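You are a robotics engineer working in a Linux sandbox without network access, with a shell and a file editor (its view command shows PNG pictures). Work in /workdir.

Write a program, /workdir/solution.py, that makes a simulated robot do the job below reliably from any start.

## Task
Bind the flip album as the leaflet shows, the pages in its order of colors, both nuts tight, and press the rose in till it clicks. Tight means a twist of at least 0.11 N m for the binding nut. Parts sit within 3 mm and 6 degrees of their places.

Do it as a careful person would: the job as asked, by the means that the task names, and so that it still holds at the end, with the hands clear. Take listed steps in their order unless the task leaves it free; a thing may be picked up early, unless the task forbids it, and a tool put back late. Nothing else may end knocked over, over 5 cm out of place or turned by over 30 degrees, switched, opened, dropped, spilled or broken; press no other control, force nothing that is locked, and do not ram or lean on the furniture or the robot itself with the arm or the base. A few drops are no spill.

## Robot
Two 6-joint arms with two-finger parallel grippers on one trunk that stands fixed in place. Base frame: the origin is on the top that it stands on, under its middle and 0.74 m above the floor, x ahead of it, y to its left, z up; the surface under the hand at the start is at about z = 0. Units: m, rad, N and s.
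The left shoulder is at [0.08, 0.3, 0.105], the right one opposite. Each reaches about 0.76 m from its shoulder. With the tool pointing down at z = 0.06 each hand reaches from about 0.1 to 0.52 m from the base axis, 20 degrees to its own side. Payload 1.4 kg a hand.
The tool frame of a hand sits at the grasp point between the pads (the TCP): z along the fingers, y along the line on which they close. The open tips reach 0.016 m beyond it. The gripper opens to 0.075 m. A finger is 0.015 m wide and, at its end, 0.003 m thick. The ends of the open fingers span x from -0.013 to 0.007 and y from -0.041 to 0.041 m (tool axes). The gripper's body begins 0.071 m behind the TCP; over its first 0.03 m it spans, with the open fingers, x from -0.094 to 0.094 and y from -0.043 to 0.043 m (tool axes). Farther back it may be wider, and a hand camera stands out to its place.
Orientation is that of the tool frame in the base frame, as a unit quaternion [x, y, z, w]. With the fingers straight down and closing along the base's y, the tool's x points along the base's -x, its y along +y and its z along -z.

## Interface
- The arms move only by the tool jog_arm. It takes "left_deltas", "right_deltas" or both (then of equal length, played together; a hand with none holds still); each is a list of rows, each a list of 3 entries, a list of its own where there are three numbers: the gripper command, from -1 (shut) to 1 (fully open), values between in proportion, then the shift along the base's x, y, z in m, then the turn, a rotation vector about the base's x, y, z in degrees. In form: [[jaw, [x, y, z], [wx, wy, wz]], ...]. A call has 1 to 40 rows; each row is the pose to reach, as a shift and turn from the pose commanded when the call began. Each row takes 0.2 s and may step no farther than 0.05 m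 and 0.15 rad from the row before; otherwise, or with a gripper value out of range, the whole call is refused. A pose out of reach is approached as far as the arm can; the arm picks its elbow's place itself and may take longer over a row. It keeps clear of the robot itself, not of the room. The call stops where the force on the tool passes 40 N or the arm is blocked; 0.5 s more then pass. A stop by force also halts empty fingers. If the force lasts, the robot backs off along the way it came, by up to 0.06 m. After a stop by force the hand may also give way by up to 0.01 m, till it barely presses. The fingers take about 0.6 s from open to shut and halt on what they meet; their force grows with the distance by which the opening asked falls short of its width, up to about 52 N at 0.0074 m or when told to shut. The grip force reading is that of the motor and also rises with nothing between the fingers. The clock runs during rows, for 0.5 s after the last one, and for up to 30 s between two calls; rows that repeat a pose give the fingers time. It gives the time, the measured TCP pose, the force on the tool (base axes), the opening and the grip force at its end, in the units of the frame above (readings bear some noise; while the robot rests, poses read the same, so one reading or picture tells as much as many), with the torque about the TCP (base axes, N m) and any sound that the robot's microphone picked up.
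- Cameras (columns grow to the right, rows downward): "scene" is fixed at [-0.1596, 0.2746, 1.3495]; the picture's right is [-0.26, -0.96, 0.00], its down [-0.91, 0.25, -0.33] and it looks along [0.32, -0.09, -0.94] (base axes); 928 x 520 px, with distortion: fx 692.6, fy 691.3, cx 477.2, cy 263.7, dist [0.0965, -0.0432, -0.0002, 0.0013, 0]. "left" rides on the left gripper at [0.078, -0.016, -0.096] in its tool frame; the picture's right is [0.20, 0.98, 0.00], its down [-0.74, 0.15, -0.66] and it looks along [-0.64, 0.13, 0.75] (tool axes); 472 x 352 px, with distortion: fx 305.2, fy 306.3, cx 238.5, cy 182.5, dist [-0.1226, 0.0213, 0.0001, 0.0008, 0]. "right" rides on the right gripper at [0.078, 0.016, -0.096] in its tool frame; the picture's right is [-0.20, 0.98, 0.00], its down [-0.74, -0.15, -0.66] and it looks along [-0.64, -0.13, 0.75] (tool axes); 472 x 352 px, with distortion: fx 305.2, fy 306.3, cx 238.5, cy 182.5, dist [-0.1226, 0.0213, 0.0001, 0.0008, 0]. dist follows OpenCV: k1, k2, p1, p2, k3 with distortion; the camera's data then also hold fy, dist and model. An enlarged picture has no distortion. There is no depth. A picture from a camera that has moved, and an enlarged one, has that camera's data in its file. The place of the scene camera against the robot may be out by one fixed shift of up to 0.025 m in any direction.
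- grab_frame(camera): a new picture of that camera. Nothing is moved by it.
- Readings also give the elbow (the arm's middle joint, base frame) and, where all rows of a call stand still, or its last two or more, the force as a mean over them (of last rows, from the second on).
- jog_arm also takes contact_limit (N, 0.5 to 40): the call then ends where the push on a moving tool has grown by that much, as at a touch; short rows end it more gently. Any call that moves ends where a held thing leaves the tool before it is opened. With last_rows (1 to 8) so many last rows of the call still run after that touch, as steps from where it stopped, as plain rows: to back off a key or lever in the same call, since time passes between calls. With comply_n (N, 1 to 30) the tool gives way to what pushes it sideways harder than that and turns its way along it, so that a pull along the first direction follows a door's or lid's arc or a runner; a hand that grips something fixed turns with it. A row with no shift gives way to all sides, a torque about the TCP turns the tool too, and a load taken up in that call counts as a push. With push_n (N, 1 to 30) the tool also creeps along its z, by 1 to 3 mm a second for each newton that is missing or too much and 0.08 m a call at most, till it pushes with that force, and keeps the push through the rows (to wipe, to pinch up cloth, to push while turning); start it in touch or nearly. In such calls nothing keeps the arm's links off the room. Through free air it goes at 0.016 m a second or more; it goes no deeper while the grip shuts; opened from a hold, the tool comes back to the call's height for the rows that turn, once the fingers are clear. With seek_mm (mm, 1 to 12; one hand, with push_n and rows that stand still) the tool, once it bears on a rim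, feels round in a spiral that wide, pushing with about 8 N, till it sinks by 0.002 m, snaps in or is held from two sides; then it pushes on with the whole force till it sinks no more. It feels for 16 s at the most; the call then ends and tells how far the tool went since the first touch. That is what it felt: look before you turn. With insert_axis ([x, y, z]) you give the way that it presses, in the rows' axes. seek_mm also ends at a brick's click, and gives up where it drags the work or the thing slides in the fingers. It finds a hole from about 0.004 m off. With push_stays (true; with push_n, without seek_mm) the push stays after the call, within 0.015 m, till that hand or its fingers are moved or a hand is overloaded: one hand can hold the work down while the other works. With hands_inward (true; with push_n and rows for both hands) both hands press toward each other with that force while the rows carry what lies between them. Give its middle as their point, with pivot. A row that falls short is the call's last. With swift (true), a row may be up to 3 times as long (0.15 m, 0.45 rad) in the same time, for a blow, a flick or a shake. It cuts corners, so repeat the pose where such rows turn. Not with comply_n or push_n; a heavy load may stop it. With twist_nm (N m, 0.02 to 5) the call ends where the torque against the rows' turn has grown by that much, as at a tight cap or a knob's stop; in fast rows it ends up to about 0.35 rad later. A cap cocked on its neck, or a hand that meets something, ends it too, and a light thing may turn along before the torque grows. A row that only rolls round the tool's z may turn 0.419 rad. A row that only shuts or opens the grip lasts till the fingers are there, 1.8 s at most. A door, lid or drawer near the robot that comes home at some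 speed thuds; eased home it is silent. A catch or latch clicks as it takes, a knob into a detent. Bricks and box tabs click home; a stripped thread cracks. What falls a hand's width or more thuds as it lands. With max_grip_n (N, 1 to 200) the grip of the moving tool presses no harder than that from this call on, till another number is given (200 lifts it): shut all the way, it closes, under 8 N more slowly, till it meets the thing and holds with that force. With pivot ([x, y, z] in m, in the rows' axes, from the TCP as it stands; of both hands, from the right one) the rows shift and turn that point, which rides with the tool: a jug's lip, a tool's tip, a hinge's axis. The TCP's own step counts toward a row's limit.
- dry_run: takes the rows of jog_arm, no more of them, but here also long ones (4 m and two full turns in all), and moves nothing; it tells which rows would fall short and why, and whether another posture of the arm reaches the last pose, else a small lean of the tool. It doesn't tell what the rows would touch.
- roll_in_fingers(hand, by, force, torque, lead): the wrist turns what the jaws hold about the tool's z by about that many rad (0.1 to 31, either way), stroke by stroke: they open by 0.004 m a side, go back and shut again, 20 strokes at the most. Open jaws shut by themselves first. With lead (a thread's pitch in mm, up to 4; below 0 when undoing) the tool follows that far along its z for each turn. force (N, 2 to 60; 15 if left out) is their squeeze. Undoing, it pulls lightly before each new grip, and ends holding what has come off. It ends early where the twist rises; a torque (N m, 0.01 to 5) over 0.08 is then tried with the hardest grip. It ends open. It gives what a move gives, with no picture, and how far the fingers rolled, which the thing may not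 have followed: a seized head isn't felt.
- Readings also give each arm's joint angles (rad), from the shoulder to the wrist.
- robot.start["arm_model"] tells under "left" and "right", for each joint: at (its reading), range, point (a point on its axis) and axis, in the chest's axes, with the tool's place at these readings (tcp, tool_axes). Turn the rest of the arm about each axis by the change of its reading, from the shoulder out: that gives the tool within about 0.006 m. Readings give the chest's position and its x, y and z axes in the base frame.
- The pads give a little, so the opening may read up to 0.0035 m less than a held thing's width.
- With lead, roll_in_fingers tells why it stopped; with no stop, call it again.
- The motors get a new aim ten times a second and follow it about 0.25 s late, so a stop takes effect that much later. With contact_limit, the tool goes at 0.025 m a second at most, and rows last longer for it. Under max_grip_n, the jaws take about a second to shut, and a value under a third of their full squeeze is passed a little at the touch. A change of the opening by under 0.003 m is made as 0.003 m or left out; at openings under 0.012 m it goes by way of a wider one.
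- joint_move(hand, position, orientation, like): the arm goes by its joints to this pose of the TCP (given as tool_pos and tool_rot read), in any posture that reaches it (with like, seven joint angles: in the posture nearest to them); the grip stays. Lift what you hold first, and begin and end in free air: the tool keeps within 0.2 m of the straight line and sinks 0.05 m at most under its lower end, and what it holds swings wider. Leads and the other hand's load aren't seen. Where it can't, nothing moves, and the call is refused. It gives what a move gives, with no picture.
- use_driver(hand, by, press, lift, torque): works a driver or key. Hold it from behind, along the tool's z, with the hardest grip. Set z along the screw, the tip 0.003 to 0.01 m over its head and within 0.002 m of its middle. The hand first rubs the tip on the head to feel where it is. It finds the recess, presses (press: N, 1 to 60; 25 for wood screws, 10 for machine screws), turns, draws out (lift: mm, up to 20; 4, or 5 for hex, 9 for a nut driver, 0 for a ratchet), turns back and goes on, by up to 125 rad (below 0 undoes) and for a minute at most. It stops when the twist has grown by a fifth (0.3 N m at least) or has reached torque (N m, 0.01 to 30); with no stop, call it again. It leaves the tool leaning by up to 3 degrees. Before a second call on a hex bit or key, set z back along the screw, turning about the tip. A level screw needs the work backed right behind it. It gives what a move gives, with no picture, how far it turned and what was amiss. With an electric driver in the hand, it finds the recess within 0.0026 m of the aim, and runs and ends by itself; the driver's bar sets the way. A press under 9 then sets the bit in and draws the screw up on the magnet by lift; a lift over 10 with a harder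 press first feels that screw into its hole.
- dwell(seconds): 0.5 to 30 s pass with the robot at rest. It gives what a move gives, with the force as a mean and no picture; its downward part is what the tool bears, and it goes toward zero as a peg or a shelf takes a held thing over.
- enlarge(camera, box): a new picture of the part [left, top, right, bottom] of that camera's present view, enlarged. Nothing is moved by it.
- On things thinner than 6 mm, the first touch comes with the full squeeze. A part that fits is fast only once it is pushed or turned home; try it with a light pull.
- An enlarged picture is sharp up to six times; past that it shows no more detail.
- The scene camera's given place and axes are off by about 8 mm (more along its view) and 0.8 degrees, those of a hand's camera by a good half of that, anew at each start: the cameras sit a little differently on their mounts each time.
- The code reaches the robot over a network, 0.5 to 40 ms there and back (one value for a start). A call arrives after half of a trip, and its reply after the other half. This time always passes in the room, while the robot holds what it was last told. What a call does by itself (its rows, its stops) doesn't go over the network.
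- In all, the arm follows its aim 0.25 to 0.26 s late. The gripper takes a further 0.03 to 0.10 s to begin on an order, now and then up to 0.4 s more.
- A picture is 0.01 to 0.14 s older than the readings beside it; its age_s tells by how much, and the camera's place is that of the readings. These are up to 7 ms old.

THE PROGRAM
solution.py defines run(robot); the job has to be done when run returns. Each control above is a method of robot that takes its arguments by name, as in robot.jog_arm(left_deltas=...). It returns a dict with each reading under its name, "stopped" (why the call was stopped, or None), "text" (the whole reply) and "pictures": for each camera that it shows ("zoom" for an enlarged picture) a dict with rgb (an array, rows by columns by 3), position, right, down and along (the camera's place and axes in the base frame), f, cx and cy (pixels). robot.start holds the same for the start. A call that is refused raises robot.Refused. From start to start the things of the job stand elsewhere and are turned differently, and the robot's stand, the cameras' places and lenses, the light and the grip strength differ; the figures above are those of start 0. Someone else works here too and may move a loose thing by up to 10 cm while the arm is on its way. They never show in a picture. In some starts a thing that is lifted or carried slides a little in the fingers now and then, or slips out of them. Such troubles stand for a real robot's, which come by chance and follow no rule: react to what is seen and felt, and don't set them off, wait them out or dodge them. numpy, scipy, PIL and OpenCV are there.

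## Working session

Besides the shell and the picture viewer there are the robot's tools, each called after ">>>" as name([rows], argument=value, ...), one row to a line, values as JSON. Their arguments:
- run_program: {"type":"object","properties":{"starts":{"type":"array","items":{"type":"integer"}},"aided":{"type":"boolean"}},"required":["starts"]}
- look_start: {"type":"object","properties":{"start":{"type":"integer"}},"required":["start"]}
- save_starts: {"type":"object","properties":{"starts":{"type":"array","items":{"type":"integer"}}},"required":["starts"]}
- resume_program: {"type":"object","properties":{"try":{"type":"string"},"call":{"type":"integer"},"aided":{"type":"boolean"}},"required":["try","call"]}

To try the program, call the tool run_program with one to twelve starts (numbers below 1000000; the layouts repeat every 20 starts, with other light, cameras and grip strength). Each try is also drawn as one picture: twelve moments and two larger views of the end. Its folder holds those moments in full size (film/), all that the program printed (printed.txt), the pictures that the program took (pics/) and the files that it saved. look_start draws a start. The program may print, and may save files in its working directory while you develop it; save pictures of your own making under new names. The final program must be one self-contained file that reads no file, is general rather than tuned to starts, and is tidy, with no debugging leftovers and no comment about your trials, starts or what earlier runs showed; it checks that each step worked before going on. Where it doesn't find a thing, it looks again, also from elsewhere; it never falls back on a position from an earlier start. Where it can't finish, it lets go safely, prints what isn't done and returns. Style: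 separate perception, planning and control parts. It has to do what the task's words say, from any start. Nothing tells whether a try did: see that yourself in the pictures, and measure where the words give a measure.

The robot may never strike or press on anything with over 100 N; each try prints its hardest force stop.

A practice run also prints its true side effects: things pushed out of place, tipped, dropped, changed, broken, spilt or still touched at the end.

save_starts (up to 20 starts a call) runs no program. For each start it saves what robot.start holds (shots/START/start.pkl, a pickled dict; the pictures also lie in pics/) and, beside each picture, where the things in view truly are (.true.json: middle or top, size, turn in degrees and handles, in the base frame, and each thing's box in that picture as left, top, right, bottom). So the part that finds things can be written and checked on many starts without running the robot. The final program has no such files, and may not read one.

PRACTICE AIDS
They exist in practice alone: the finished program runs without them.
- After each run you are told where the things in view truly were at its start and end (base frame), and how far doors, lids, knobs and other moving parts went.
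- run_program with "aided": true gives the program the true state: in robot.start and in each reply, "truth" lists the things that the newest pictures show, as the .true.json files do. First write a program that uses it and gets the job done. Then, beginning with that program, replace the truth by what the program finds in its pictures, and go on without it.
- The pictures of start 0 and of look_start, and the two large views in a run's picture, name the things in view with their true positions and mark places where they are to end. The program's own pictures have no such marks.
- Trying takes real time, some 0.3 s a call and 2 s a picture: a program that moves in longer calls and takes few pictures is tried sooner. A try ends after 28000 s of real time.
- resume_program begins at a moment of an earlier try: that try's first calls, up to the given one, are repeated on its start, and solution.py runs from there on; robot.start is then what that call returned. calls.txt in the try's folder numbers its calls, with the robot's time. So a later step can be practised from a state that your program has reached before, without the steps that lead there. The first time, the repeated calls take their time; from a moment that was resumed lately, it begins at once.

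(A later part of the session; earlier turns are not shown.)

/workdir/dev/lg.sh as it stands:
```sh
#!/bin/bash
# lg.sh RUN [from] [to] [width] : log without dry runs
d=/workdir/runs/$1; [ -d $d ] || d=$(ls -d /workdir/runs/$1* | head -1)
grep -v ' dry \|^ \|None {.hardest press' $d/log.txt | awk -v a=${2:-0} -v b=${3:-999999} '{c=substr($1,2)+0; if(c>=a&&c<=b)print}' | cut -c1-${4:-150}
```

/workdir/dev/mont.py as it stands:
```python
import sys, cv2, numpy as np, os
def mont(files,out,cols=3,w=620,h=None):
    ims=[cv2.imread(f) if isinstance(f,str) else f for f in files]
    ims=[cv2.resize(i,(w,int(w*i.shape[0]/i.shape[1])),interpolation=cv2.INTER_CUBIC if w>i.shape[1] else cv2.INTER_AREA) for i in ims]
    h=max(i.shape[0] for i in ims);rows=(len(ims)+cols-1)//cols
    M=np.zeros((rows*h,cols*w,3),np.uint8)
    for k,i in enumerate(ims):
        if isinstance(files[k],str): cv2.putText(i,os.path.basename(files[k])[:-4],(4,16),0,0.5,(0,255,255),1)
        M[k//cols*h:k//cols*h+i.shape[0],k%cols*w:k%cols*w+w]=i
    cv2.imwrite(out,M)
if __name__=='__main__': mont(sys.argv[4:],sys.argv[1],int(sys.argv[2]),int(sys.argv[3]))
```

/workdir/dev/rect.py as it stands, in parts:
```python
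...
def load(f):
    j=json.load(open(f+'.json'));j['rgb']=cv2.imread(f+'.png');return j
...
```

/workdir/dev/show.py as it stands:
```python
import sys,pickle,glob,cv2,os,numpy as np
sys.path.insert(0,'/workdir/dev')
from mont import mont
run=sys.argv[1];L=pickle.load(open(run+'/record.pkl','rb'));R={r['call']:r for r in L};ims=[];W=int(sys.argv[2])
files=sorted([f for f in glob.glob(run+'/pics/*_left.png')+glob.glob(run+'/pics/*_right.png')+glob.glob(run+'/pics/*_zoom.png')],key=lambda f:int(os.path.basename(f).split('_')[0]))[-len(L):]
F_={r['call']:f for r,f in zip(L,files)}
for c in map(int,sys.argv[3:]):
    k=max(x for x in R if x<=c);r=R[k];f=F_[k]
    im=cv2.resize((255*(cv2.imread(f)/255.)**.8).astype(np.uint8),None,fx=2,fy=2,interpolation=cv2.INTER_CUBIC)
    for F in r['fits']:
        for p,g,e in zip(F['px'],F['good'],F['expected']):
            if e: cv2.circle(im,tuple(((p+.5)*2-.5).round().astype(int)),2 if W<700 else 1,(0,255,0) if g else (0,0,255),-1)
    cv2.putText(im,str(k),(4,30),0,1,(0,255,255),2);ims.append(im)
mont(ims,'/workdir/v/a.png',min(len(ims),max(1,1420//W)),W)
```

View /workdir/v/b.png

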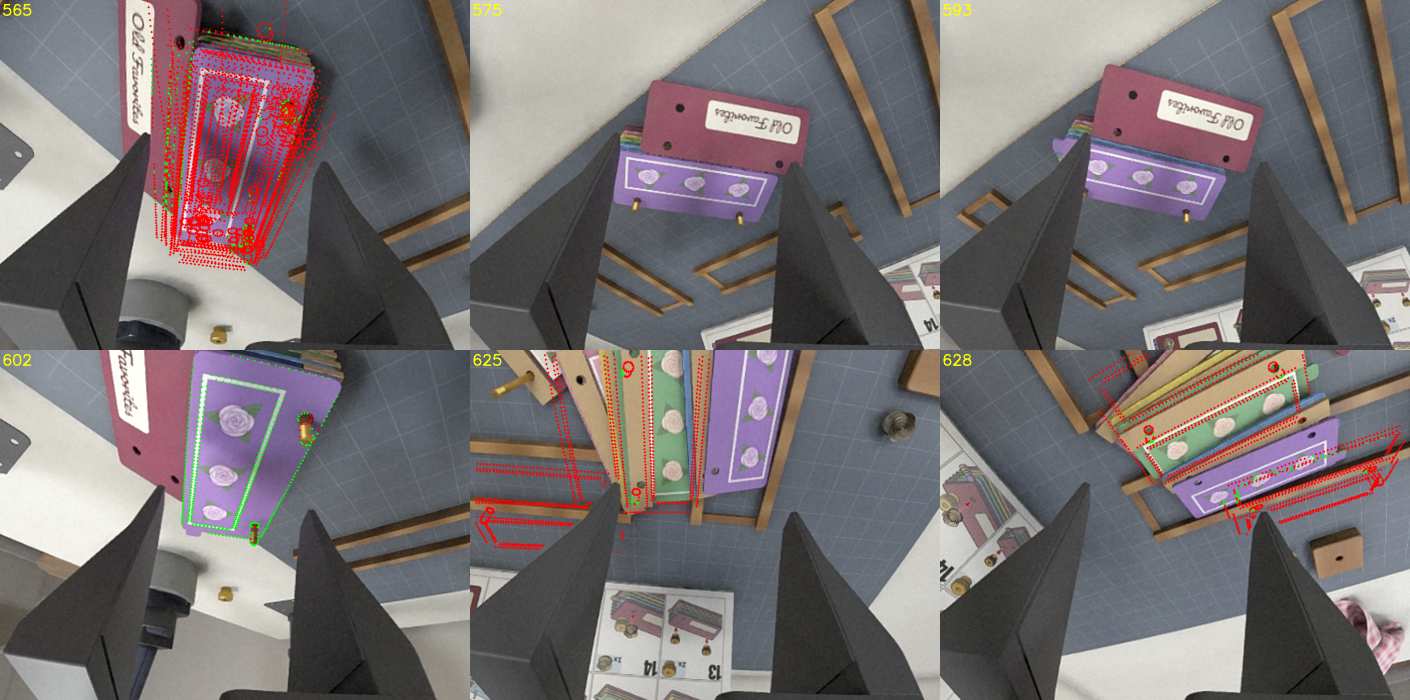

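View /workdir/v/a.png

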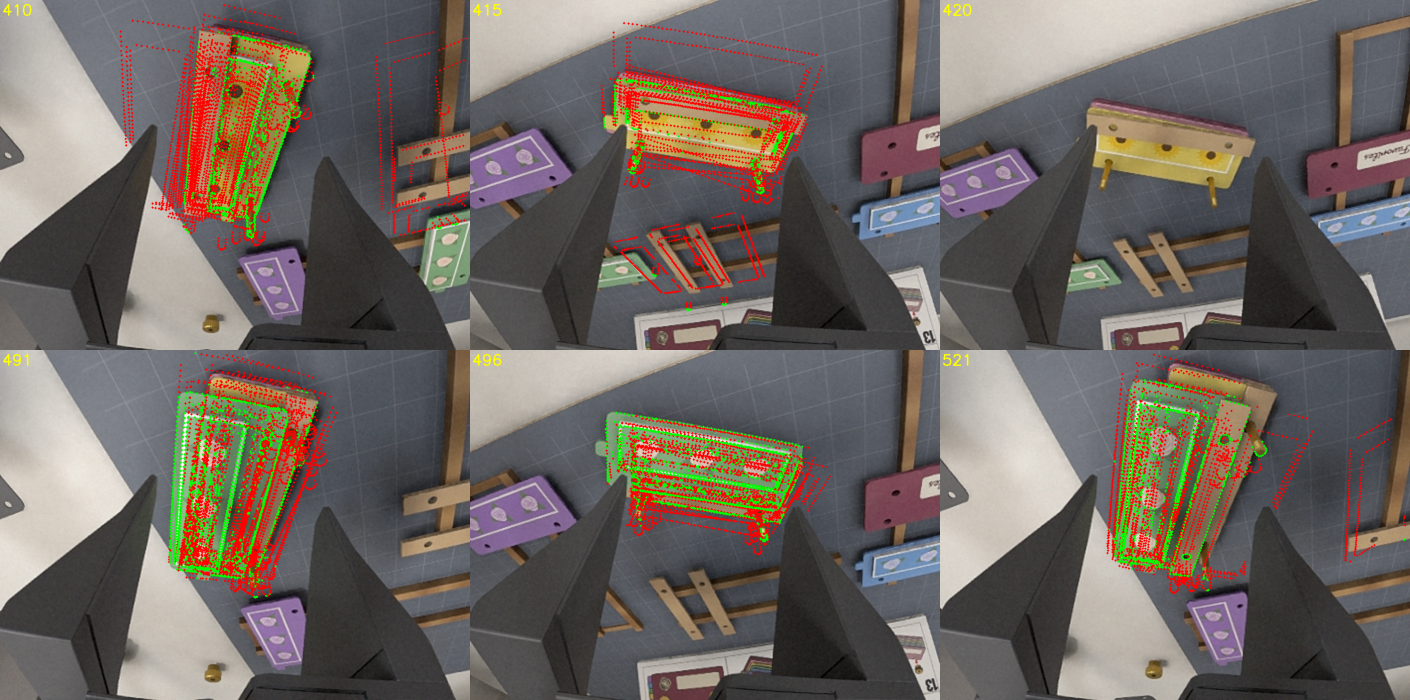

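```bash
cd /workdir; f(){ dev/lg.sh $1 ${2:-0} 99999 130 | grep -v ' held \| grip \|hover\|  in \|down \[\|layer .* 0\.[0-4]\|layer .* 0 0 ' ; }; for s in 171 176 178; do echo "=== $s"; f 060_start$s | tail -14; done
```

```text
=== 171
c541 sight spacer 1 122 (-0.4 -0.3 -0.1 | 0.0 -0.4 -0.1) 13.48 6.15
c550 posts 0.8076 156 0.42 (-1.7 -0.8 0.1 | -0.0 -0.1 0.4)
c560 sight back 0.9086 258 (2.4 -4.7 -0.3 | -1.5 -0.0 -2.1) 5.855 1.527
c560 layer spacer 0.8921 131 [-0.3 0.5 1.2 -0.3 0.7 1] 1.056
c560 == checkpoint stack the blue page
c563 sight blue 1 316 (0.6 0.4 -0.3 | 0.3 -0.3 -0.0) 14.8 0.7961
c571 LETGO blue 11 14 [0.2406 0.192 0.0715]
c571 SETBACK blue 0.0648 [0.2406 0.192 0.0715]
c579 sight back 0.2491 84 (-1.9 6.0 -1.8 | 2.8 -0.6 -1.9) 3.859 1.461
c584 sight back 0.2935 88 (-2.5 7.7 -12.9 | 7.9 0.5 0.0) -7.23 6.353
c675 !! jog_arm None {'right hand out of reach, approached as far as the arm can': "row 15 (row 15: the arm would meet the robot's
c779 Traceback (most recent call last):
sol.Unfinished: cannot find the blue

=== 176
c148 SETBACK spacer 0.0256 [0.4139 0.2453 0.0826]
c155 spotted spacer [0.4323 0.2556 0.0175] [1.3 0.7 -0.3]
c158 sight spacer 1 131 (2.6 2.2 -2.8 | -0.1 -0.6 0.2) 14.76 1.201
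c169 posts 0.9753 96 0.9615 (0.9 0.3 0.0 | -0.0 0.0 -0.3)
c181 sight back 0.9312 179 (-0.7 -2.9 -0.9 | -0.1 -0.1 0.4) 5.107 0.1635
c181 == checkpoint stack the pink page
c184 sight pink 0.8957 304 (1.2 0.6 -0.0 | 0.1 -0.2 -0.3) 14.92 0.4537
c192 LETGO pink 15 19 [0.2432 0.2188 0.0758]
c192 SETBACK pink 0.0656 [0.2432 0.2188 0.0758]
c199 sight back 0.3464 133 (1.0 0.2 -6.0 | 0.8 -4.6 -0.8) 0.02315 4.651
c204 sight back 0.423 140 (-0.3 0.3 -4.8 | 0.7 1.2 1.0) 1.152 1.386
c390 Traceback (most recent call last):
sol.Unfinished: cannot find the pink

=== 178
c206 posts 0.6214 80 0.3519 (1.1 -0.4 0.7 | -0.1 0.1 0.2)
c218 sight back 0.9482 184 (0.5 -2.9 -0.8 | -1.7 0.2 -0.5) 5.741 0.2705
c218 == checkpoint stack the pink page
c221 sight pink 1 312 (0.7 -0.3 -0.6 | -0.0 0.2 0.3) 14.16 0.4073
c229 LETGO pink 15 20 [0.2075 0.1439 0.0852]
c229 SETBACK pink 0.0648 [0.2075 0.1439 0.0852]
c236 sight back 0.5485 203 (-1.2 0.1 -4.0 | 0.6 2.1 1.0) 1.978 2.182
c239 sight back 0.5217 137 (6.0 3.5 4.8 | 4.0 -3.3 1.2) 10.81 5.172
c239 layer pink 0.5157 103 [0 1.8 -5.3 0 1.7 -3.2] 1.691
c239 layer pink 0.6353 175 [1.1 0.7 -4.1 1 2.5 1.2] 3.797
c239 layer pink 0.6306 173 [1.2 0.7 -4.1 1 2.6 1.3] 3.794
c423 Traceback (most recent call last):
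sol.Unfinished: cannot find the pink
```

```bash
cd /workdir; f(){ dev/lg.sh $1 ${2:-0} 99999 130 | grep -v ' held \| grip \|hover\|  in \|down \[\|layer .* 0\.[0-4]\|layer .* 0 0 ' ; }; for s in 172; do echo "=== $s"; f 060_start$s | tail -32; done; echo == 180; f 060_start180 | grep -n 'LETGO\|checkpoint' | tail -22
```

```text
=== 172
c433 posts 1 19 0.9643 (1.5 0.6 0.2 | 0.0 0.0 -0.2)
c443 sight back 0.8787 349 (-1.8 0.4 0.4 | 0.3 0.0 0.3) 6.587 0.3455
c443 == checkpoint stack the spacer
c446 sight spacer 1 126 (1.7 1.0 -1.1 | 0.3 -0.3 0.3) 14.68 0.2299
c458 posts 0.8605 150 0.9615 (1.0 -0.1 0.3 | 0.0 -0.0 -0.2)
c472 sight back 0.9145 273 (-1.0 -1.7 -0.6 | -2.1 -0.1 0.1) 5.713 2.038
c472 layer spacer 0.8382 124 [-0.5 0.9 2.3 -0.5 1.1 1.6] 1.199
c472 == checkpoint stack the green page
c475 sight green 0.9757 321 (3.5 2.0 1.1 | 0.0 -0.4 -0.2) 15.55 0.05403
c487 sight green 1 297 (-0.4 0.7 1.1 | 0.3 0.1 -0.1) 16.06 0.3511
c499 sight green 0.994 328 (-3.2 0.7 0.6 | 0.5 -0.1 0.3) 15.57 0.5282
c510 posts 0.3333 10 0.8077 (1.7 1.6 0.2 | -0.0 0.0 -0.1)
c518 MISSED green
c521 posts 0.3333 10 0.8077 (-0.2 -0.9 -0.0 | 0.0 -0.0 0.1)
c535 sight back 0.8928 340 (-0.4 2.2 0.1 | 2.9 -0.1 0.0) 5.868 0.8369
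c535 == checkpoint stack the spacer
c538 sight spacer 1 129 (2.0 1.2 -0.1 | 0.5 -0.0 0.3) 15.13 0.4258
c547 LETGO spacer 22 23 [0.2372 0.1781 0.0676]
c547 SETBACK spacer 0.0255 [0.2372 0.1781 0.0676]
c554 sight back 0.9041 276 (-2.1 0.3 0.4 | 0.0 0.3 0.3) 6.387 0.2727
c559 sight back 0.8953 151 (0.3 -0.5 -0.7 | -0.7 0.2 0.3) 5.333 0.7018
c564 spotted spacer [0.2246 0.1851 0.0063] [-0.9 0.7 56]
c575 sweep from spacer [0.2387 0.1756 0.0526] (-0.8 -0.1 -0.2 | 0.2 -0.1 0.1) [53, 53, 43, 22, 22, 22, 22, 22, 22, 22, 22, 22, 22,
c576 swept spacer [0.1823 0.2136 0.0216] [0.4 0.3 0.9] (2.3 13.7 -4.6 | -3.8 0.9 0.5) None
c582 spotted spacer [0.2259 0.1856 0.0052] [-1.1 -0.4 56.8]
c590 sight back 0.9363 334 (1.0 3.5 -0.4 | 0.7 0.1 -0.5) 5.573 0.741
c597 rearrange back left [0.1 0.54 0] 0 0
c613 spotted back [0.1015 0.539 0.0017] [-0.3 -0.6 89.6]
c618 spotted spacer [0.2252 0.1851 0.0054] [-0.8 -0.3 56.3]
c659 Traceback (most recent call last):
sol.Unfinished: no room to set the back down

== 180
1:c0 == checkpoint find the parts
5:c87 == checkpoint surveyed
6:c87 == checkpoint stack the spacer
8:c103 LETGO back 4 27 [0.1756 0.1913 0.0486]
17:c162 LETGO spacer 16 20 [0.241 0.2324 0.0794]
29:c251 == checkpoint stack the pink page
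31:c262 LETGO pink 1 16 [0.3369 0.0397 0.0765]
37:c294 == checkpoint stack the spacer
41:c320 == checkpoint stack the yellow page
45:c342 == checkpoint stack the spacer
47:c353 LETGO spacer 17 21 [0.2373 0.2354 0.0763]
50:c360 == checkpoint stack the green page
52:c373 LETGO green 18 21 [0.2186 0.2448 0.0697]
72:c519 == checkpoint stack the spacer
94:c756 == checkpoint stack the blue page
96:c767 LETGO blue 13 14 [0.2222 0.24 0.0745]
114:c900 == checkpoint stack the spacer
```

```bash
cd /workdir; python3 dev/show.py runs/060_start171 470 579 584 590; cp v/a.png v/b1.png; python3 dev/show.py runs/060_start176 470 199 204 210; cp v/a.png v/b2.png;  python3 dev/show.py runs/060_start178 470 236 239 245; cp v/a.png v/b3.png; python3 dev/show.py runs/060_start172 470 559 564 582; cp v/a.png v/b4.png; python3 -c "
import cv2,numpy as np
cv2.imwrite('v/b.png',np.vstack([cv2.imread('v/b%d.png'%i) for i in (1,2,3,4)]))"; dev/lg.sh 060_start180 350 365 150
```

```text
c350 held 1 76 (-0.6 0.2 0.3 | -0.8 0.1 -0.3)
c353 LETGO spacer 17 21 [0.2373 0.2354 0.0763]
c353 SETBACK spacer 0.0244 [0.2373 0.2354 0.0763]
c360 sight back 0.8285 210 (-0.0 0.4 0.2 | 0.4 -0.2 0.0) 6.174 0.4742
c360 layer spacer 0.6445 76 [-0.3 0.1 -2.9 -0.3 0.2 -3.1] 0.3771
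c360 == checkpoint stack the green page
c363 sight green 0.992 320 (1.1 1.0 0.2 | 0.3 -0.4 0.0) 14.8 0.3652
```

View /workdir/v/b.png

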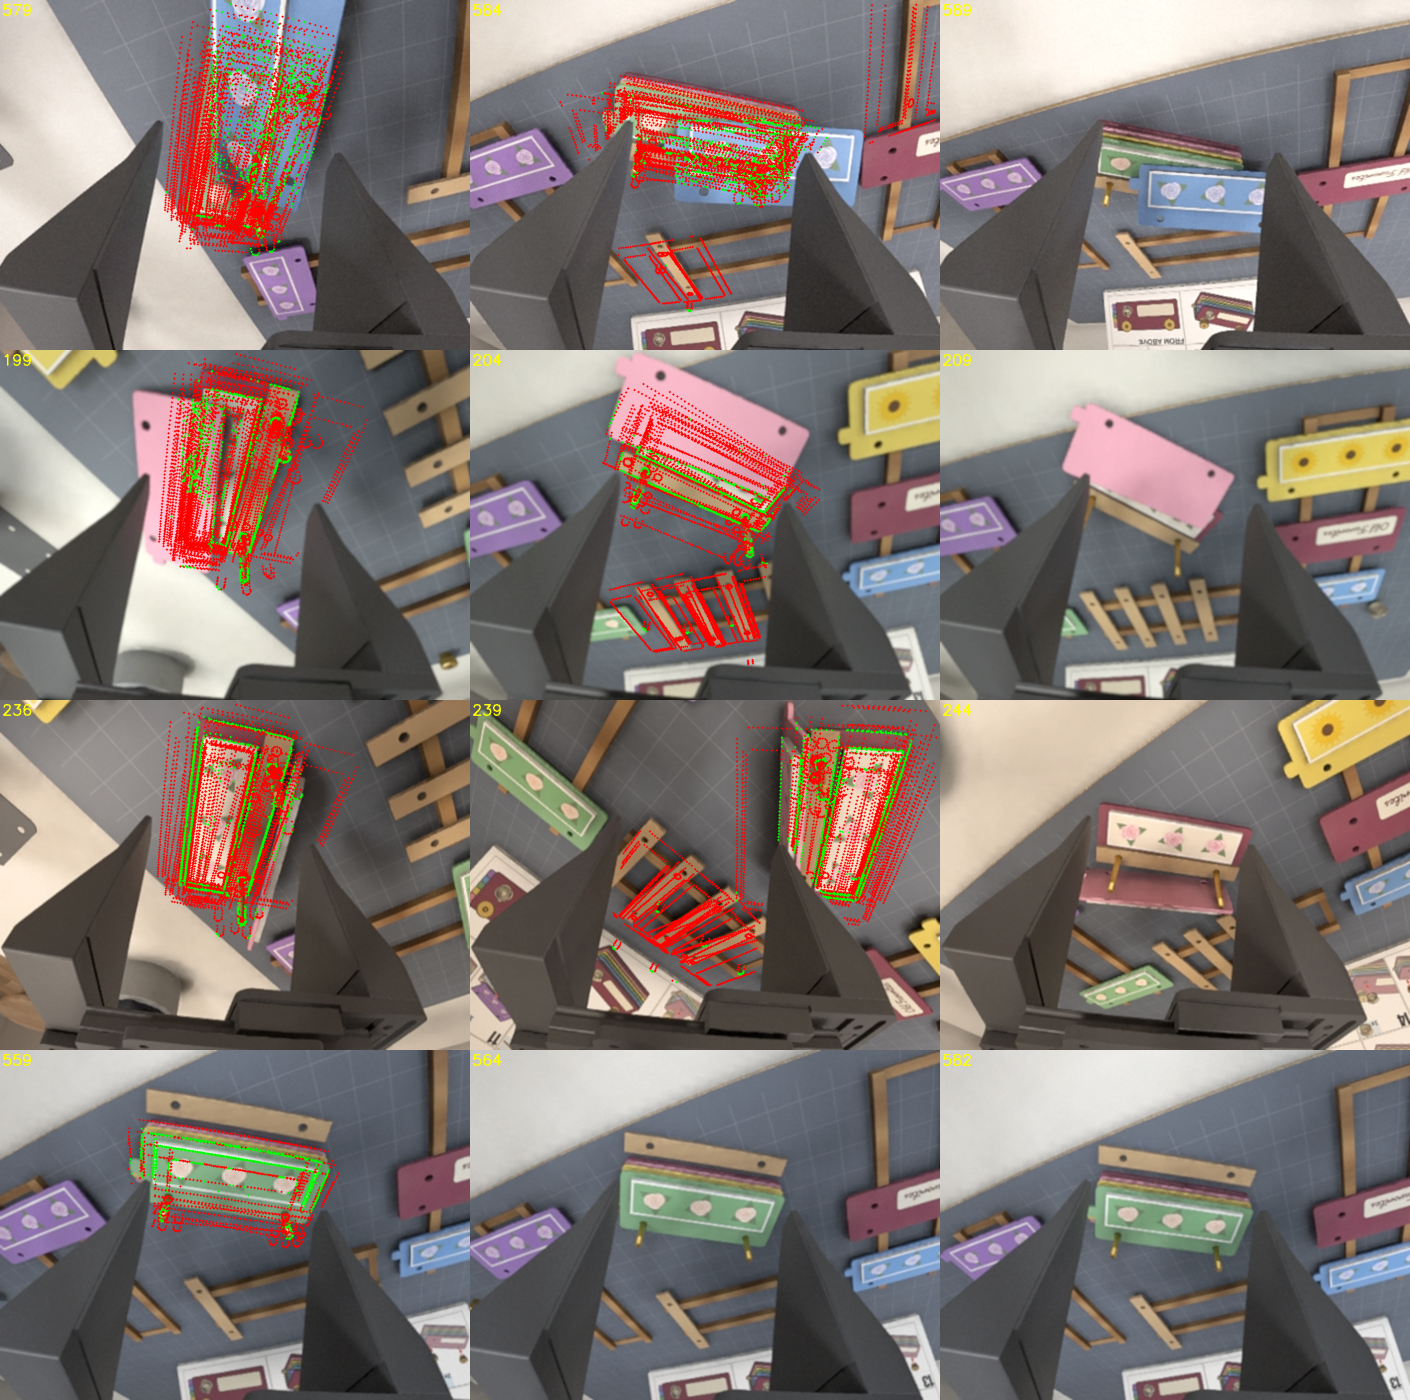

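```bash
cd /workdir; for d in runs/0*_start*; do [ -f $d/log.txt ] || continue; grep -q LETGO $d/log.txt && continue; grep -q 'checkpoint surveyed' $d/log.txt || continue; n=$(grep -c SETBACK $d/log.txt); echo -n "$(basename $d):$n "; done; echo; for d in runs/0*_start*; do [ -f $d/log.txt ] || continue; grep -q LETGO $d/log.txt && continue; grep -q 'checkpoint surveyed' $d/log.txt || continue; grep -v ' dry ' $d/log.txt | awk -v d=$(basename $d) '/ grip /{g=$1} /^c[0-9]+ (sight|close) /{if(!s)last=$0} /SETBACK/{print d, "grip at",g, $0; s=1} s&&/(spotted|close) /{print "      ->",substr($0,1,110); s=0}'; done | cut -c1-150 | head -90
```

```text
020_start20:0 020_start24:0 020_start26:0 020_start29:0 020_start34:0 020_start38:0 021_start40:0 021_start44:0 021_start46:0 021_start49:0 021_start54:0 021_start58:0 024_start12:8 024_start3:0 039_start0:0 039_start1:0 039_start10:2 039_start11:16 039_start2:1 039_start3:1 039_start4:6 039_start6:3 039_start7:10 039_start8:0 039_start9:2 040_start0:8 040_start12:5 040_start13:1 040_start14:0 040_start15:0 040_start16:3 040_start17:4 040_start18:10 040_start19:1 040_start4:0 040_start5:1 040_start9:7 046_start101:1 046_start102:0 046_start103:0 046_start106:0 046_start107:2 046_start108:2 046_start110:1 046_start111:1 046_start13:1 046_start14:2 046_start15:1 046_start19:0 059_start144:0 059_start145:1 059_start146:1 059_start147:1 059_start148:0 059_start149:0 059_start152:0 059_start153:2 059_start155:0 059_start156:2 059_start157:1 059_start158:0 
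024_start12 grip at c258 c267 SETBACK spacer 0.0156 [0.275 0.1531 0.0526]
024_start12 grip at c290 c303 SETBACK spacer 0.0156 [0.2751 0.1517 0.0515]
024_start12 grip at c423 c428 SETBACK blue 0.0558 [0.218 0.1916 0.07]
024_start12 grip at c478 c483 SETBACK blue 0.0558 [0.2217 0.1908 0.0679]
024_start12 grip at c565 c570 SETBACK purple 0.0558 [0.2237 0.1911 0.0697]
024_start12 grip at c594 c599 SETBACK purple 0.0558 [0.222 0.1899 0.0681]
024_start12 grip at c622 c627 SETBACK purple 0.0558 [0.2248 0.1913 0.0688]
024_start12 grip at c651 c656 SETBACK purple 0.0558 [0.2238 0.1902 0.0698]
039_start10 grip at c381 c386 SETBACK purple 0.0554 [0.2212 0.2045 0.0643]
      -> c466 close nut 0.9892 54 0.7821 [0.1371 -0.0888 0.0136] 0.6281 0.501
039_start10 grip at c874 c877 SETBACK rose 0.0214 [0.2261 0.4883 0.0316]
      -> c893 spotted back [0.2667 0.1616 0.0069] [0.5 1.8 -143.1]
039_start11 grip at c770 c812 SETBACK nut 0.021 [0.2622 0.1241 0.0924]
      -> c832 close nut 0.9785 53 0.8073 [0.2411 0.0538 0.0192] 0.4349 6.135
039_start11 grip at c836 c878 SETBACK nut 0.0213 [0.2601 0.1249 0.092]
      -> c898 close nut 0.957 51 0.8238 [0.2402 0.0538 0.0194] 0.3674 6.29
039_start11 grip at c903 c943 SETBACK nut 0.0213 [0.2607 0.1252 0.0919]
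      -> c963 spotted back [0.2645 0.1754 0.0061] [-0.8 0.4 -120.8]
039_start11 grip at c982 c1020 SETBACK nut 0.021 [0.2608 0.1259 0.0916]
      -> c1040 close nut 0.9677 52 0.7978 [0.2384 0.0527 0.0195] 0.389 6.442
039_start11 grip at c1229 c1232 SETBACK rose 0.0213 [0.2296 0.463 0.034]
      -> c1252 close rose 0.9583 47 0.8163 [0.2247 0.4611 0.0162] 5.159 5.035
039_start11 grip at c1257 c1260 SETBACK rose 0.0213 [0.227 0.4642 0.0349]
      -> c1281 close rose 0.9306 43 0.7608 [0.2214 0.4609 0.0167] 4.611 5.57
039_start11 grip at c1285 c1288 SETBACK rose 0.0213 [0.2236 0.4643 0.0331]
      -> c1309 close rose 0.8605 47 0.6335 [0.2186 0.4626 0.0151] 5.383 3.991
039_start11 grip at c1313 c1316 SETBACK rose 0.0213 [0.2203 0.4653 0.0327]
      -> c1336 close rose 0.25 6 -0.1547 [0.2053 0.4501 0.0121] 23.74 1.194
039_start11 grip at c1843 c1846 SETBACK rose 0.0213 [0.1826 0.4669 0.018]
      -> c2361 close rose 0.9458 65 0.8193 [0.1808 0.463 0.0063] 179.4 -1.72
039_start11 grip at c2371 c2374 SETBACK rose 0.0213 [0.1807 0.4666 0.017]
039_start11 grip at c2371 c2376 SETBACK rose 0.0213 [0.1829 0.4651 0.0716]
      -> c2386 close rose 0.75 55 0.7748 [0.1849 0.4688 0.0076] 179.3 -0.4743
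039_start11 grip at c2813 c2816 SETBACK rose 0.0213 [0.1849 0.4726 0.0179]
039_start11 grip at c2813 c2818 SETBACK rose 0.0213 [0.1855 0.4735 0.0764]
      -> c2828 close rose 0.7685 57 0.7831 [0.1862 0.4759 0.0077] 179.3 -0.3189
039_start11 grip at c2905 c2908 SETBACK rose 0.0213 [0.1859 0.4794 0.0187]
      -> c2975 close rose 0.7139 57 0.6572 [0.1817 0.4742 0.0095] 178.7 1.411
039_start11 grip at c2984 c2987 SETBACK rose 0.0213 [0.1849 0.4789 0.0179]
      -> c3074 close rose 0.7946 57 0.7955 [0.1796 0.4743 0.0072] 179.1 -0.8466
039_start11 grip at c3100 c3103 SETBACK rose 0.0213 [0.1829 0.4775 0.0171]
039_start2 grip at c714 c719 SETBACK nut 0.0025 [0.2418 0.0645 0.0915]
      -> c730 spotted back [0.2446 0.1767 0.006] [-0.5 0.6 -129.9]
039_start3 grip at c406 c410 SETBACK purple 0.0365 [0.2423 0.1421 0.0974]
      -> c445 spotted purple [0.2703 0.0791 0.0108] [-2.3 -4.8 -119.4]
039_start4 grip at c94 c97 SETBACK rose 0.0216 [0.3509 0.3679 0.047]
039_start4 grip at c94 c99 SETBACK rose 0.0216 [0.3525 0.367 0.0828]
      -> c108 close rose 0.8957 40 0.7233 [0.3528 0.3671 0.0269] 26.67 16.05
039_start4 grip at c119 c122 SETBACK rose 0.0216 [0.352 0.3662 0.0464]
039_start4 grip at c119 c124 SETBACK rose 0.0216 [0.3523 0.3664 0.0815]
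      -> c133 close rose 0.9412 41 0.7492 [0.3537 0.3667 0.0277] 27.28 16.87
039_start4 grip at c145 c148 SETBACK rose 0.0222 [0.3532 0.3655 0.0469]
039_start4 grip at c145 c150 SETBACK rose 0.0222 [0.3541 0.3653 0.0812]
      -> c159 close rose 0.9142 42 0.71 [0.3563 0.367 0.0262] 26.3 15.4
039_start6 grip at c511 c514 SETBACK nut 0.0211 [0.2413 0.0776 0.0333]
039_start6 grip at c511 c516 SETBACK nut 0.0211 [0.2419 0.0771 0.0825]
      -> c525 close nut 1 57 0.8198 [0.2507 0.0642 0.0176] 0.5794 4.454
039_start6 grip at c724 c727 SETBACK nut 0.0211 [0.3599 -0.2119 0.0345]
      -> c747 close nut 0.9667 53 0.8055 [0.3586 -0.2125 0.0188] 0.5052 5.664
039_start7 grip at c393 c398 SETBACK nut 0 [0.2865 0.1063 0.1085]
      -> c409 close nut 0.8759 57 0.755 [0.2924 0.0751 0.0161] 89.28 4.847
039_start7 grip at c631 c673 SETBACK nut 0.0211 [0.2369 0.127 0.094]
      -> c694 close nut 0.9393 60 0.7947 [0.3639 -0.1533 0.0186] 0.952 5.46
039_start7 grip at c863 c867 SETBACK rose 0.0216 [0.4816 0.3793 0.034]
      -> c888 close rose 0.9404 50 0.7834 [0.4784 0.3813 0.0165] 3.709 5.432
039_start7 grip at c896 c900 SETBACK rose 0.0214 [0.4784 0.3803 0.0347]
      -> c921 close rose 0.9583 48 0.8113 [0.4745 0.3836 0.0178] 2.887 6.702
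039_start7 grip at c950 c954 SETBACK rose 0.0213 [0.4761 0.3832 0.0349]
      -> c975 close rose 0.875 42 0.7566 [0.4728 0.3851 0.0171] 0.4128 6.114
039_start7 grip at c981 c985 SETBACK rose 0.0216 [0.4714 0.3838 0.0323]
      -> c1006 close rose 0.9079 46 0.7927 [0.4703 0.3888 0.0155] 3.868 4.398
039_start7 grip at c1016 c1020 SETBACK rose 0.0211 [0.4686 0.3874 0.0323]
      -> c1041 close rose 0.9365 47 0.8391 [0.4678 0.3904 0.0152] 4.002 4.089
039_start7 grip at c1046 c1050 SETBACK rose 0.0214 [0.4672 0.3899 0.034]
      -> c1072 close rose 0.8643 41 0.7243 [0.4651 0.3922 0.0154] 3.158 4.249
039_start7 grip at c1082 c1086 SETBACK rose 0.0214 [0.4673 0.3914 0.0344]
      -> c1107 close rose 0.8898 47 0.743 [0.4651 0.3919 0.0155] 4.094 4.327
039_start7 grip at c1113 c1117 SETBACK rose 0.0214 [0.4665 0.3914 0.035]
      -> c1138 close rose 0.9583 46 0.7579 [0.4619 0.3934 0.0169] 4.372 5.801
039_start9 grip at c369 c374 SETBACK purple 0.0557 [0.2199 0.243 0.0694]
      -> c443 close nut 0.9631 49 0.7423 [0.1004 -0.0221 0.014] 0.684 0.8914
039_start9 grip at c451 c485 SETBACK nut 0.0211 [0.2968 0.2627 0.0906]
      -> c508 close nut 1 52 0.706 [0.0992 -0.0232 0.0146] 0.3549 1.482
040_start0 grip at c473 c511 SETBACK nut 0.0208 [0.295 0.2647 0.0912]
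      -> c531 close nut 0.9889 54 0.8327 [0.2401 -0.044 0.0195] 0.5289 6.429
040_start0 grip at c537 c579 SETBACK nut 0.0208 [0.2937 0.2643 0.091]
      -> c600 close nut 0.9667 52 0.8524 [0.2415 -0.0451 0.0188] 0.71 5.723
040_start0 grip at c831 c838 SETBACK nut 0.0208 [0.262 0.1804 0.0904]
      -> c859 close nut 0.9778 53 0.8459 [0.2402 -0.0637 0.0192] 0.7129 6.099
040_start0 grip at c1041 c1051 SETBACK rose 0.0212 [0.2296 0.1988 0.0793]
```

```bash
cd /workdir; python3 - <<'E'
import glob,re,pickle,numpy as np
for d in sorted(glob.glob('runs/0[3-5]*_start*')):
    try: L=[l for l in open(d+'/log.txt') if ' dry ' not in l]
    except: continue
    if any('LETGO' in l for l in L) or not any('checkpoint surveyed' in l for l in L): continue
    try: J=pickle.load(open(d+'/jogs.pkl','rb'))[1]
    except: J=[]
    g=None
    for i,l in enumerate(L):
        w=l.split()
        if len(w)>1 and w[1]=='grip': g=int(w[0][1:])
        if 'SETBACK' in l:
            name,op=w[2],float(w[3]);W={'spacer':.016,'nut':.022,'rose':.022}.get(name,.056)
            if abs(op-W+.0012)>.003:
                c=int(w[0][1:]);nx=next((m for m in L[i+1:] if ('spotted '+name in m) or ('close '+name in m and float(m.split()[3])>.6)),'')
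                p0=[j[3] for j in J if j[0]<=g][-1] if J else None
                side='left'
                ts=[(j[0],round(j[3]['time']-p0['time'],1),j[3]['left_opening']) for j in J if g<=j[0]<=c] if J else ''
                print(d[5:],name,'from',p0 and p0['left_tool_pos'],'at',' '.join(w[4:]),'->',re.findall(r'\[.*?\]',nx)[:2],ts[-4:])
E
```

```text
039_start2 nut from [0.2416, 0.0418, 0.0299] at [0.2418 0.0645 0.0915] -> ['[0.2791 0.0455 0.0106]'] [(714, 0.0, 0.0208), (717, 1.2, 0.0208), (719, 3.0, 0.0025)]
039_start3 purple from [0.2518, -0.0221, 0.0285] at [0.2423 0.1421 0.0974] -> ['[0.2703 0.0791 0.0108]', '[-2.3 -4.8 -119.4]'] [(406, 0.0, 0.0557), (408, 1.4, 0.0557), (410, 4.6, 0.0365)]
039_start7 nut from [0.1795, -0.1781, 0.038] at [0.2865 0.1063 0.1085] -> ['[0.2924 0.0751 0.0161]'] [(393, 0.0, 0.0211), (396, 1.3, 0.0211), (398, 5.2, 0.0)]
040_start12 nut from [0.1428, 0.0463, 0.0213] at [0.1406 0.0566 0.0282] -> ['[0.1402 0.0555 0.0123]'] [(648, 0.0, 0.0207), (651, 2.3, 0.009)]
040_start12 nut from [0.143, 0.0488, 0.0221] at [0.1421 0.0534 0.0296] -> ['[0.1411 0.0521 0.0119]'] [(892, 0.0, 0.0207), (895, 2.2, 0.0)]
040_start17 purple from [0.2584, 0.0297, 0.0282] at [0.2549 0.0818 0.0859] -> ['[0.252 0.0418 0.0161]', '[-0.2 0.4 -90]'] [(356, 0.0, 0.0557), (358, 1.2, 0.0557), (361, 3.4, 0.036)]
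046_start110 green from [0.4228, -0.0082, 0.0292] at [0.3152 0.1255 0.1159] -> ['[0.3389 0.0983 0.0109]', '[9.8 -12.8 -106.1]'] [(241, 0.0, 0.0552), (243, 1.4, 0.0552), (245, 5.0, 0.044)]
046_start14 blue from [0.4274, 0.257, 0.0249] at [0.3881 0.1928 0.0802] -> ['[0.4262 0.2472 0.0147]', '[0.2 -0.5 -90.2]'] [(366, 0.0, 0.0557), (368, 1.4, 0.0557), (370, 4.0, 0.0299)]
059_start145 nut from [0.1889, -0.1169, 0.0316] at [0.2836 -0.0059 0.0982] -> ['[0.27 -0.0305 0.0197]'] [(448, 0.0, 0.0211), (451, 1.2, 0.0211), (452, 2.6, 0.0208), (454, 6.3, 0.0)]
059_start153 pink from [0.3348, -0.0295, 0.031] at [0.3357 -0.0134 0.033] -> ['[0.3362 -0.0109 0.0161]', '[0.2 0 -88.9]'] [(146, 0.0, 0.0558), (148, 2.1, 0.0395)]
059_start156 green from [0.4285, -0.0085, 0.028] at [0.4258 -0.0166 0.0781] -> ['[0.4262 -0.0144 0.0146]', '[0.2 0 -89.9]'] [(256, 0.0, 0.0557), (258, 1.4, 0.0557), (260, 3.1, 0.0422)]
```

```bash
cd /workdir; python3 - <<'E'
import glob,re,pickle,numpy as np,collections
S=collections.defaultdict(list);multi=0;tot=0
for d in sorted(glob.glob('runs/0[4-6]*_start*')):
    try: L=[l for l in open(d+'/log.txt') if ' dry ' not in l]
    except: continue
    if not any('checkpoint surveyed' in l for l in L): continue
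    inj=any('LETGO' in l for l in L)
    prev='back';block=[]
    for i,l in enumerate(L):
        if '== checkpoint' in l:
            lay=[m for m in block if ' layer ' in m]
            # last delivery without loss
            k=max([j for j,m in enumerate(block) if 'down [' in m or 'down (' in m],default=None)
            if lay and k is not None and not any('SETBACK' in m for m in block[k:]):
                after=[m for m in block[k:] if ' layer ' in m]
                if not after: block=[];continue
                m=after[-1];w=m.split();name=w[2]
                nums=[float(x) for x in re.findall(r'-?\d+\.?\d*(?:e-?\d+)?',m[m.index('[') if '[' in m else m.index('('):])]
                if '(' in m: nums=[x/1e3 for x in nums[:3]]+[x*np.pi/180 for x in nums[3:6]]
                S[name+'/'+prev if name=='spacer' else name].append((float(w[3]),min(nums[2],nums[5]),max(nums[2],nums[5]),len({a.split()[0] for a in after}),d[5:],w[0]))
                prev=name
            elif lay: prev=lay[-1].split()[2]
            block=[]
        else: block.append(l)
for k,v in sorted(S.items()):
    a=np.array([x[:4] for x in v]);print(k,len(v),'share',np.percentile(a[:,0],[0,5,50]).round(2),'zmin',np.percentile(a[:,1],[0,5,50]).round(1),'zmax',np.percentile(a[:,2],[50,95,100]).round(1),'looks>1:',[(x[4],x[5]) for x in v if x[3]>1][:4])
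E
f(){ dev/lg.sh $1 ${2:-0} 99999 130 | grep -v ' held \| grip \|hover\|  in \|down \[\|layer .* 0\.[0-4]\|layer .* 0 0 ' ; }; f 060_start173 | tail -62
```

```text
blue 45 share [0.89 0.92 0.94] zmin [-0.4  0.   0.3] zmax [0.5 1.  1.3] looks>1: []
front 42 share [0.81 0.81 0.86] zmin [-1.4 -1.2 -0.9] zmax [-0.5 -0.2 -0.2] looks>1: []
green 47 share [0.85 0.92 0.94] zmin [-0.3 -0.2  0.3] zmax [0.5 0.9 1.1] looks>1: []
pink 51 share [0.87 0.91 0.95] zmin [-0.1  0.1  0.4] zmax [0.6 1.  1. ] looks>1: []
purple 42 share [0.94 0.95 0.96] zmin [-0.3 -0.3  0.1] zmax [0.2 0.8 0.8] looks>1: []
spacer/back 55 share [0.83 0.84 0.86] zmin [-0.4 -0.4  0.5] zmax [0.8 1.8 2.9] looks>1: []
spacer/blue 44 share [0.82 0.84 0.86] zmin [-1.  -0.5  0.2] zmax [0.5 1.7 2.2] looks>1: [('040_start9', 'c356')]
spacer/green 47 share [0.81 0.83 0.86] zmin [-1.  -0.1  1.2] zmax [1.3 2.4 3.8] looks>1: []
spacer/pink 51 share [0.72 0.77 0.84] zmin [-1.3 -0.6  0.3] zmax [0.6 1.6 2.3] looks>1: []
spacer/yellow 48 share [0.69 0.79 0.84] zmin [-1.7 -0.8  0.9] zmax [1.1 2.1 2.4] looks>1: []
yellow 50 share [0.85 0.88 0.94] zmin [-0.1  0.1  0.6] zmax [0.8 1.4 1.7] looks>1: []
c1106 !! jog_arm None {'stops so far': '1, the hardest at 40 N'}
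c1107 !! jog_arm None {'stops so far': '1, the hardest at 40 N'}
c1108 !! jog_arm None {'stops so far': '1, the hardest at 40 N'}
c1109 !! jog_arm None {'stops so far': '1, the hardest at 40 N'}
c1110 !! jog_arm None {'stops so far': '1, the hardest at 40 N'}
c1111 !! jog_arm None {'stops so far': '1, the hardest at 40 N'}
c1112 !! jog_arm None {'stops so far': '1, the hardest at 40 N'}
c1113 !! jog_arm None {'stops so far': '1, the hardest at 40 N'}
c1114 !! jog_arm None {'stops so far': '1, the hardest at 40 N'}
c1114 sweep from spacer [0.312 -0.0193 0.0144] (-1.1 -0.4 -9.0 | 0.6 -0.1 0.1) [14, 14, 14, 27, 32, 32, 32, 32, 31, 16, 14, 14, 14
c1115 !! jog_arm None {'stops so far': '1, the hardest at 40 N'}
c1115 swept spacer [0.3245 -0.0861 0.0144] [-3.4 7.9 1.7] (-1.3 10.5 -9.2 | -1.9 -0.2 -0.2) None
c1116 !! jog_arm None {'stops so far': '1, the hardest at 40 N'}
c1118 !! jog_arm None {'stops so far': '1, the hardest at 40 N'}
c1121 !! jog_arm None {'stops so far': '1, the hardest at 40 N'}
c1124 !! jog_arm None {'stops so far': '1, the hardest at 40 N'}
c1127 !! jog_arm None {'stops so far': '1, the hardest at 40 N'}
c1128 spotted spacer [0.3212 -0.0445 0.0195] [31.4 -10.6 16.2]
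c1130 !! jog_arm None {'stops so far': '1, the hardest at 40 N'}
c1131 !! jog_arm None {'stops so far': '1, the hardest at 40 N'}
c1132 !! jog_arm None {'stops so far': '1, the hardest at 40 N'}
c1133 !! jog_arm None {'stops so far': '1, the hardest at 40 N'}
c1134 !! jog_arm None {'stops so far': '1, the hardest at 40 N'}
c1134 sweep from spacer [0.3177 -0.029 0.0161] (-0.0 1.2 -7.7 | -0.3 0.0 0.0) [16, 32, 32, 32, 32, 32, 27, 16, 16, 16, 16, 16, 16,
c1135 !! jog_arm None {'stops so far': '1, the hardest at 40 N'}
c1135 swept spacer [0.3328 -0.0953 0.0161] [-4.5 7.9 -1.3] (-3.1 3.9 -8.2 | -0.3 -0.7 -0.0) None
c1136 !! jog_arm None {'stops so far': '1, the hardest at 40 N'}
c1138 !! jog_arm None {'stops so far': '1, the hardest at 40 N'}
c1141 !! jog_arm None {'stops so far': '1, the hardest at 40 N'}
c1144 !! jog_arm None {'stops so far': '1, the hardest at 40 N'}
c1147 !! jog_arm None {'stops so far': '1, the hardest at 40 N'}
c1148 spotted spacer [0.3189 -0.0432 0.0248] [34.4 -11.6 16.9]
c1152 !! jog_arm None {'stops so far': '1, the hardest at 40 N'}
c1155 !! jog_arm None {'stops so far': '1, the hardest at 40 N'}
c1156 sight purple 1 352 (16.1 -0.5 -0.6 | 0.2 -0.4 3.3) 15.11 0.1534
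c1158 !! jog_arm None {'stops so far': '1, the hardest at 40 N'}
c1159 sight purple 1 303 (-3.4 0.3 0.1 | 0.2 0.3 0.3) 15.14 0.3624
c1160 !! jog_arm None {'stops so far': '1, the hardest at 40 N'}
c1161 !! jog_arm None {'stops so far': '1, the hardest at 40 N'}
c1162 !! jog_arm None {'stops so far': '1, the hardest at 40 N'}
c1163 !! jog_arm None {'stops so far': '1, the hardest at 40 N'}
c1165 !! jog_arm None {'stops so far': '1, the hardest at 40 N'}
c1165 rearrange purple left [0.08 0.54 0] 26 0
c1167 !! jog_arm None {'stops so far': '1, the hardest at 40 N'}
c1167 LETGO purple 19 29 [0.207 0.5154 0.0546]
c1167 SETBACK purple 0.0653 [0.207 0.5154 0.0546]
c1168 !! jog_arm None {'stops so far': '1, the hardest at 40 N'}
c1169 !! jog_arm None {'stops so far': '1, the hardest at 40 N'}
c1170 !! jog_arm None {'stops so far': '1, the hardest at 40 N'}
c1171 !! jog_arm None {'stops so far': '1, the hardest at 40 N'}
c1173 !! jog_arm None {'stops so far': '1, the hardest at 40 N'}
c1174 spotted purple [0.2761 0.4708 0.0191] [3.3 -3 32.5]
c1176 !! jog_arm None {'stops so far': '1, the hardest at 40 N'}
c1179 !! jog_arm None {'stops so far': '1, the hardest at 40 N'}
c1180 spotted spacer [0.2467 -0 0.0131] [-38.8 -20.5 -9.7]
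c1182 !! jog_arm stopped in row 10 (left hand): the force on the tool passed its limit at 40 N (the readings are from after the st
c1183 !! jog_arm None {'stops so far': '2, the hardest at 40 N'}
c1184 !! jog_arm None {'stops so far': '2, the hardest at 40 N'}
c1186 !! jog_arm None {'stops so far': '2, the hardest at 40 N'}
c1186 Traceback (most recent call last):
sol.Unfinished: no way to take hold of the spacer
```

```bash
cd /workdir; f(){ dev/lg.sh $1 ${2:-0} 99999 130 | grep -v ' held \| grip \|hover\|  in \|down \[\|layer .* 0\.[0-4]\|layer .* 0 0 \|None {.stops' ; }; f 060_start173 | grep 'LETGO\|checkpoint\|!!\|rearrange\|sweep from\|spotted' | head -60; echo; f 060_start179 | grep -B8 -A3 '!!'
```

```text
c0 == checkpoint find the parts
c99 == checkpoint surveyed
c99 == checkpoint stack the spacer
c113 LETGO back 10 22 [0.2573 0.2173 0.0466]
c121 spotted back [0.2667 0.2199 0.0059] [-0.1 0.1 1]
c129 spotted back [0.2669 0.2194 0.0058] [-0.4 -0.1 1.1]
c164 LETGO spacer 6 21 [0.3708 0.2275 0.0914]
c171 spotted spacer [0.41 0.2531 0.0168] [1.1 -0.6 173.3]
c193 == checkpoint stack the pink page
c204 LETGO pink 10 18 [0.265 0.1381 0.106]
c219 spotted pink [0.2933 0.0873 0.0128] [-5.6 -5.3 -105.1]
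c234 rearrange pink left [0.08 0.58 0] 0 0
c248 spotted pink [0.0823 0.5794 0.0021] [0.5 -0.1 135]
c281 == checkpoint stack the spacer
c318 == checkpoint stack the yellow page
c333 LETGO yellow 7 14 [0.2444 0.2484 0.0788]
c342 spotted yellow [0.253 0.3063 0.0162] [-0.7 -1.8 -99.7]
c362 rearrange yellow left [0.08 0.54 0] 0 0
c377 spotted yellow [0.0813 0.5368 0.0023] [0.5 0.1 89.6]
c410 == checkpoint stack the spacer
c421 LETGO spacer 10 22 [0.3141 0.1767 0.1001]
c453 spotted spacer [0.2702 0.325 0.0094] [-36.3 -8.2 -4.9]
c460 !! jog_arm stopped in row 3 (left hand): the force on the tool passed its limit at 40 N (the readings are from after the stop
c462 sweep from spacer [0.2696 0.3095 0.0109] (0.4 1.0 -11.9 | 0.8 -0.1 -0.3) [11, 12, 16, 32, 32, 32, 32, 28, 12, 12, 12, 12, 12,
c479 spotted spacer [0.407 0.115 0.0308] [-0 3.2 -3.6]
c518 !! jog_arm None {'left hand out of reach, approached as far as the arm can': "row 7 (row 7: the arm would meet the robot's bo
c523 spotted spacer [0.39 0.097 0.0323] [4 1.9 -0.1]
c562 !! jog_arm None {'left hand out of reach, approached as far as the arm can': "row 7 (row 7: the arm would meet the robot's bo
c567 spotted spacer [0.3893 0.0977 0.0345] [4.3 0.2 0.9]
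c606 !! jog_arm None {'left hand out of reach, approached as far as the arm can': "row 7 (row 7: the arm would meet the robot's bo
c611 spotted spacer [0.3905 0.0975 0.0331] [3.2 1.3 0.3]
c650 !! jog_arm None {'left hand out of reach, approached as far as the arm can': "row 7 (row 7: the arm would meet the robot's bo
c655 spotted spacer [0.3936 0.0958 0.0316] [3.7 1.3 0.2]
c739 spotted spacer [0.4127 0.1391 0.0279] [-2.7 2.4 -179.7]
c824 spotted spacer [0.3668 0.1932 0.0109] [-7.6 -1.8 136.4]
c908 spotted spacer [0.2447 0.431 0.0118] [5.5 30.3 169]
c927 spotted spacer [0.2294 0.4209 0.051] [-4.8 61.1 151.7]
c935 sweep from spacer [0.2258 0.4065 0.0225] (0.6 -1.1 -1.6 | 0.1 -0.1 -0.1) [22, 22, 22, 22, 22, 22, 22, 22, 22, 22, 22, 22, 22,
c955 spotted spacer [0.2337 0.4112 0.0151] [-0.7 54 145.8]
c962 sweep from spacer [0.2278 0.3972 0.0315] (0.0 0.4 0.2 | -0.2 -0.1 -0.1) [32, 16, 16, 16, 16, 16, 16, 16, 16, 16, 16, 16, 16, 
c995 spotted spacer [0.2538 0.4984 -0.0021] [-10.6 19.2 60.1]
c1104 spotted spacer [0.315 -0.0351 0.0182] [29 -12 14]
c1114 sweep from spacer [0.312 -0.0193 0.0144] (-1.1 -0.4 -9.0 | 0.6 -0.1 0.1) [14, 14, 14, 27, 32, 32, 32, 32, 31, 16, 14, 14, 14
c1128 spotted spacer [0.3212 -0.0445 0.0195] [31.4 -10.6 16.2]
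c1134 sweep from spacer [0.3177 -0.029 0.0161] (-0.0 1.2 -7.7 | -0.3 0.0 0.0) [16, 32, 32, 32, 32, 32, 27, 16, 16, 16, 16, 16, 16,
c1148 spotted spacer [0.3189 -0.0432 0.0248] [34.4 -11.6 16.9]
c1165 rearrange purple left [0.08 0.54 0] 26 0
c1167 LETGO purple 19 29 [0.207 0.5154 0.0546]
c1174 spotted purple [0.2761 0.4708 0.0191] [3.3 -3 32.5]
c1180 spotted spacer [0.2467 -0 0.0131] [-38.8 -20.5 -9.7]
c1182 !! jog_arm stopped in row 10 (left hand): the force on the tool passed its limit at 40 N (the readings are from after the st

c269 SETBACK spacer 0.0255 [0.2726 0.0983 0.0856]
c276 sight back 0.8119 245 (0.5 0.4 -0.0 | 0.3 -0.1 -0.2) 5.983 0.3142
c279 sight back 0.6256 135 (-0.9 -0.3 0.7 | -0.3 -0.2 0.2) 6.691 0.3713
c282 spotted spacer [0.2985 0.1002 0.0211] [-1 -0.6 80.1]
c294 sight spacer 0.9914 113 (-1.3 1.4 -0.1 | 0.3 -0.0 -0.2) 20.93 0.7472
c297 sight spacer 0.988 117 (-1.6 -0.6 0.5 | 0.3 -0.3 -0.2) 21.43 0.4233
c310 sight spacer 0.9845 91 (1.4 -12.1 -0.6 | -0.1 0.7 -4.0) 20.89 0.7195
c313 sight spacer 0.9847 107 (-1.2 -0.6 0.6 | -0.3 -1.1 -0.3) 21.52 0.9625
c319 !! jog_arm stopped in row 2 (left hand): the force on the tool passed its limit at 43 N (the readings are from after the stop
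c325 sight spacer 0.9904 126 (1.5 -3.4 -0.1 | 0.4 0.2 -0.2) 21.45 0.5513
c336 sight spacer 1 95 (-0.2 -13.1 -1.0 | 0.3 -2.0 -5.9) 20.56 2.396
c339 sight spacer 0.9937 101 (-0.6 0.4 2.3 | 0.5 -2.2 -0.1) 22.84 4.613
--
c1049 LETGO rose 1 45 [0.2195 0.4217 0.0845]
c1049 SETBACK rose 0.0307 [0.2195 0.4217 0.0845]
c1059 close rose 0.9306 45 0.7913 [0.2207 0.4128 0.0147] 29.26 4.081
c1065 close rose 0.9293 50 0.7949 [0.2175 0.4145 0.0161] 22.52 5.073
c1074    moved (-0.6 -0.7 0.0 | 0.3 1.8 -0.0)
c1081    moved (-0.0 0.0 0.0 | 0.3 0.4 0.0)
c1081 posts 0.9627 100 0.5 (2.4 0.3 -0.6 | -0.0 0.0 -0.1)
c1089    press 7 [0.8 -2 7.2] 68.05 []
c1090 !! jog_arm None {'heard': 'snap', 'stops so far': '1, the hardest at 43 N'}
c1090    press 12 [-1.7 1.7 11.7] 66.6 ['snap']
c1100 sight back 0.9526 158 (-1.6 -1.3 0.0 | -0.8 -0.3 -0.3) 5.431 0.9054
c1101 close rose 0.9222 53 0.7611 [0.2478 0.0693 0.0552] 0.3459 44.22
```

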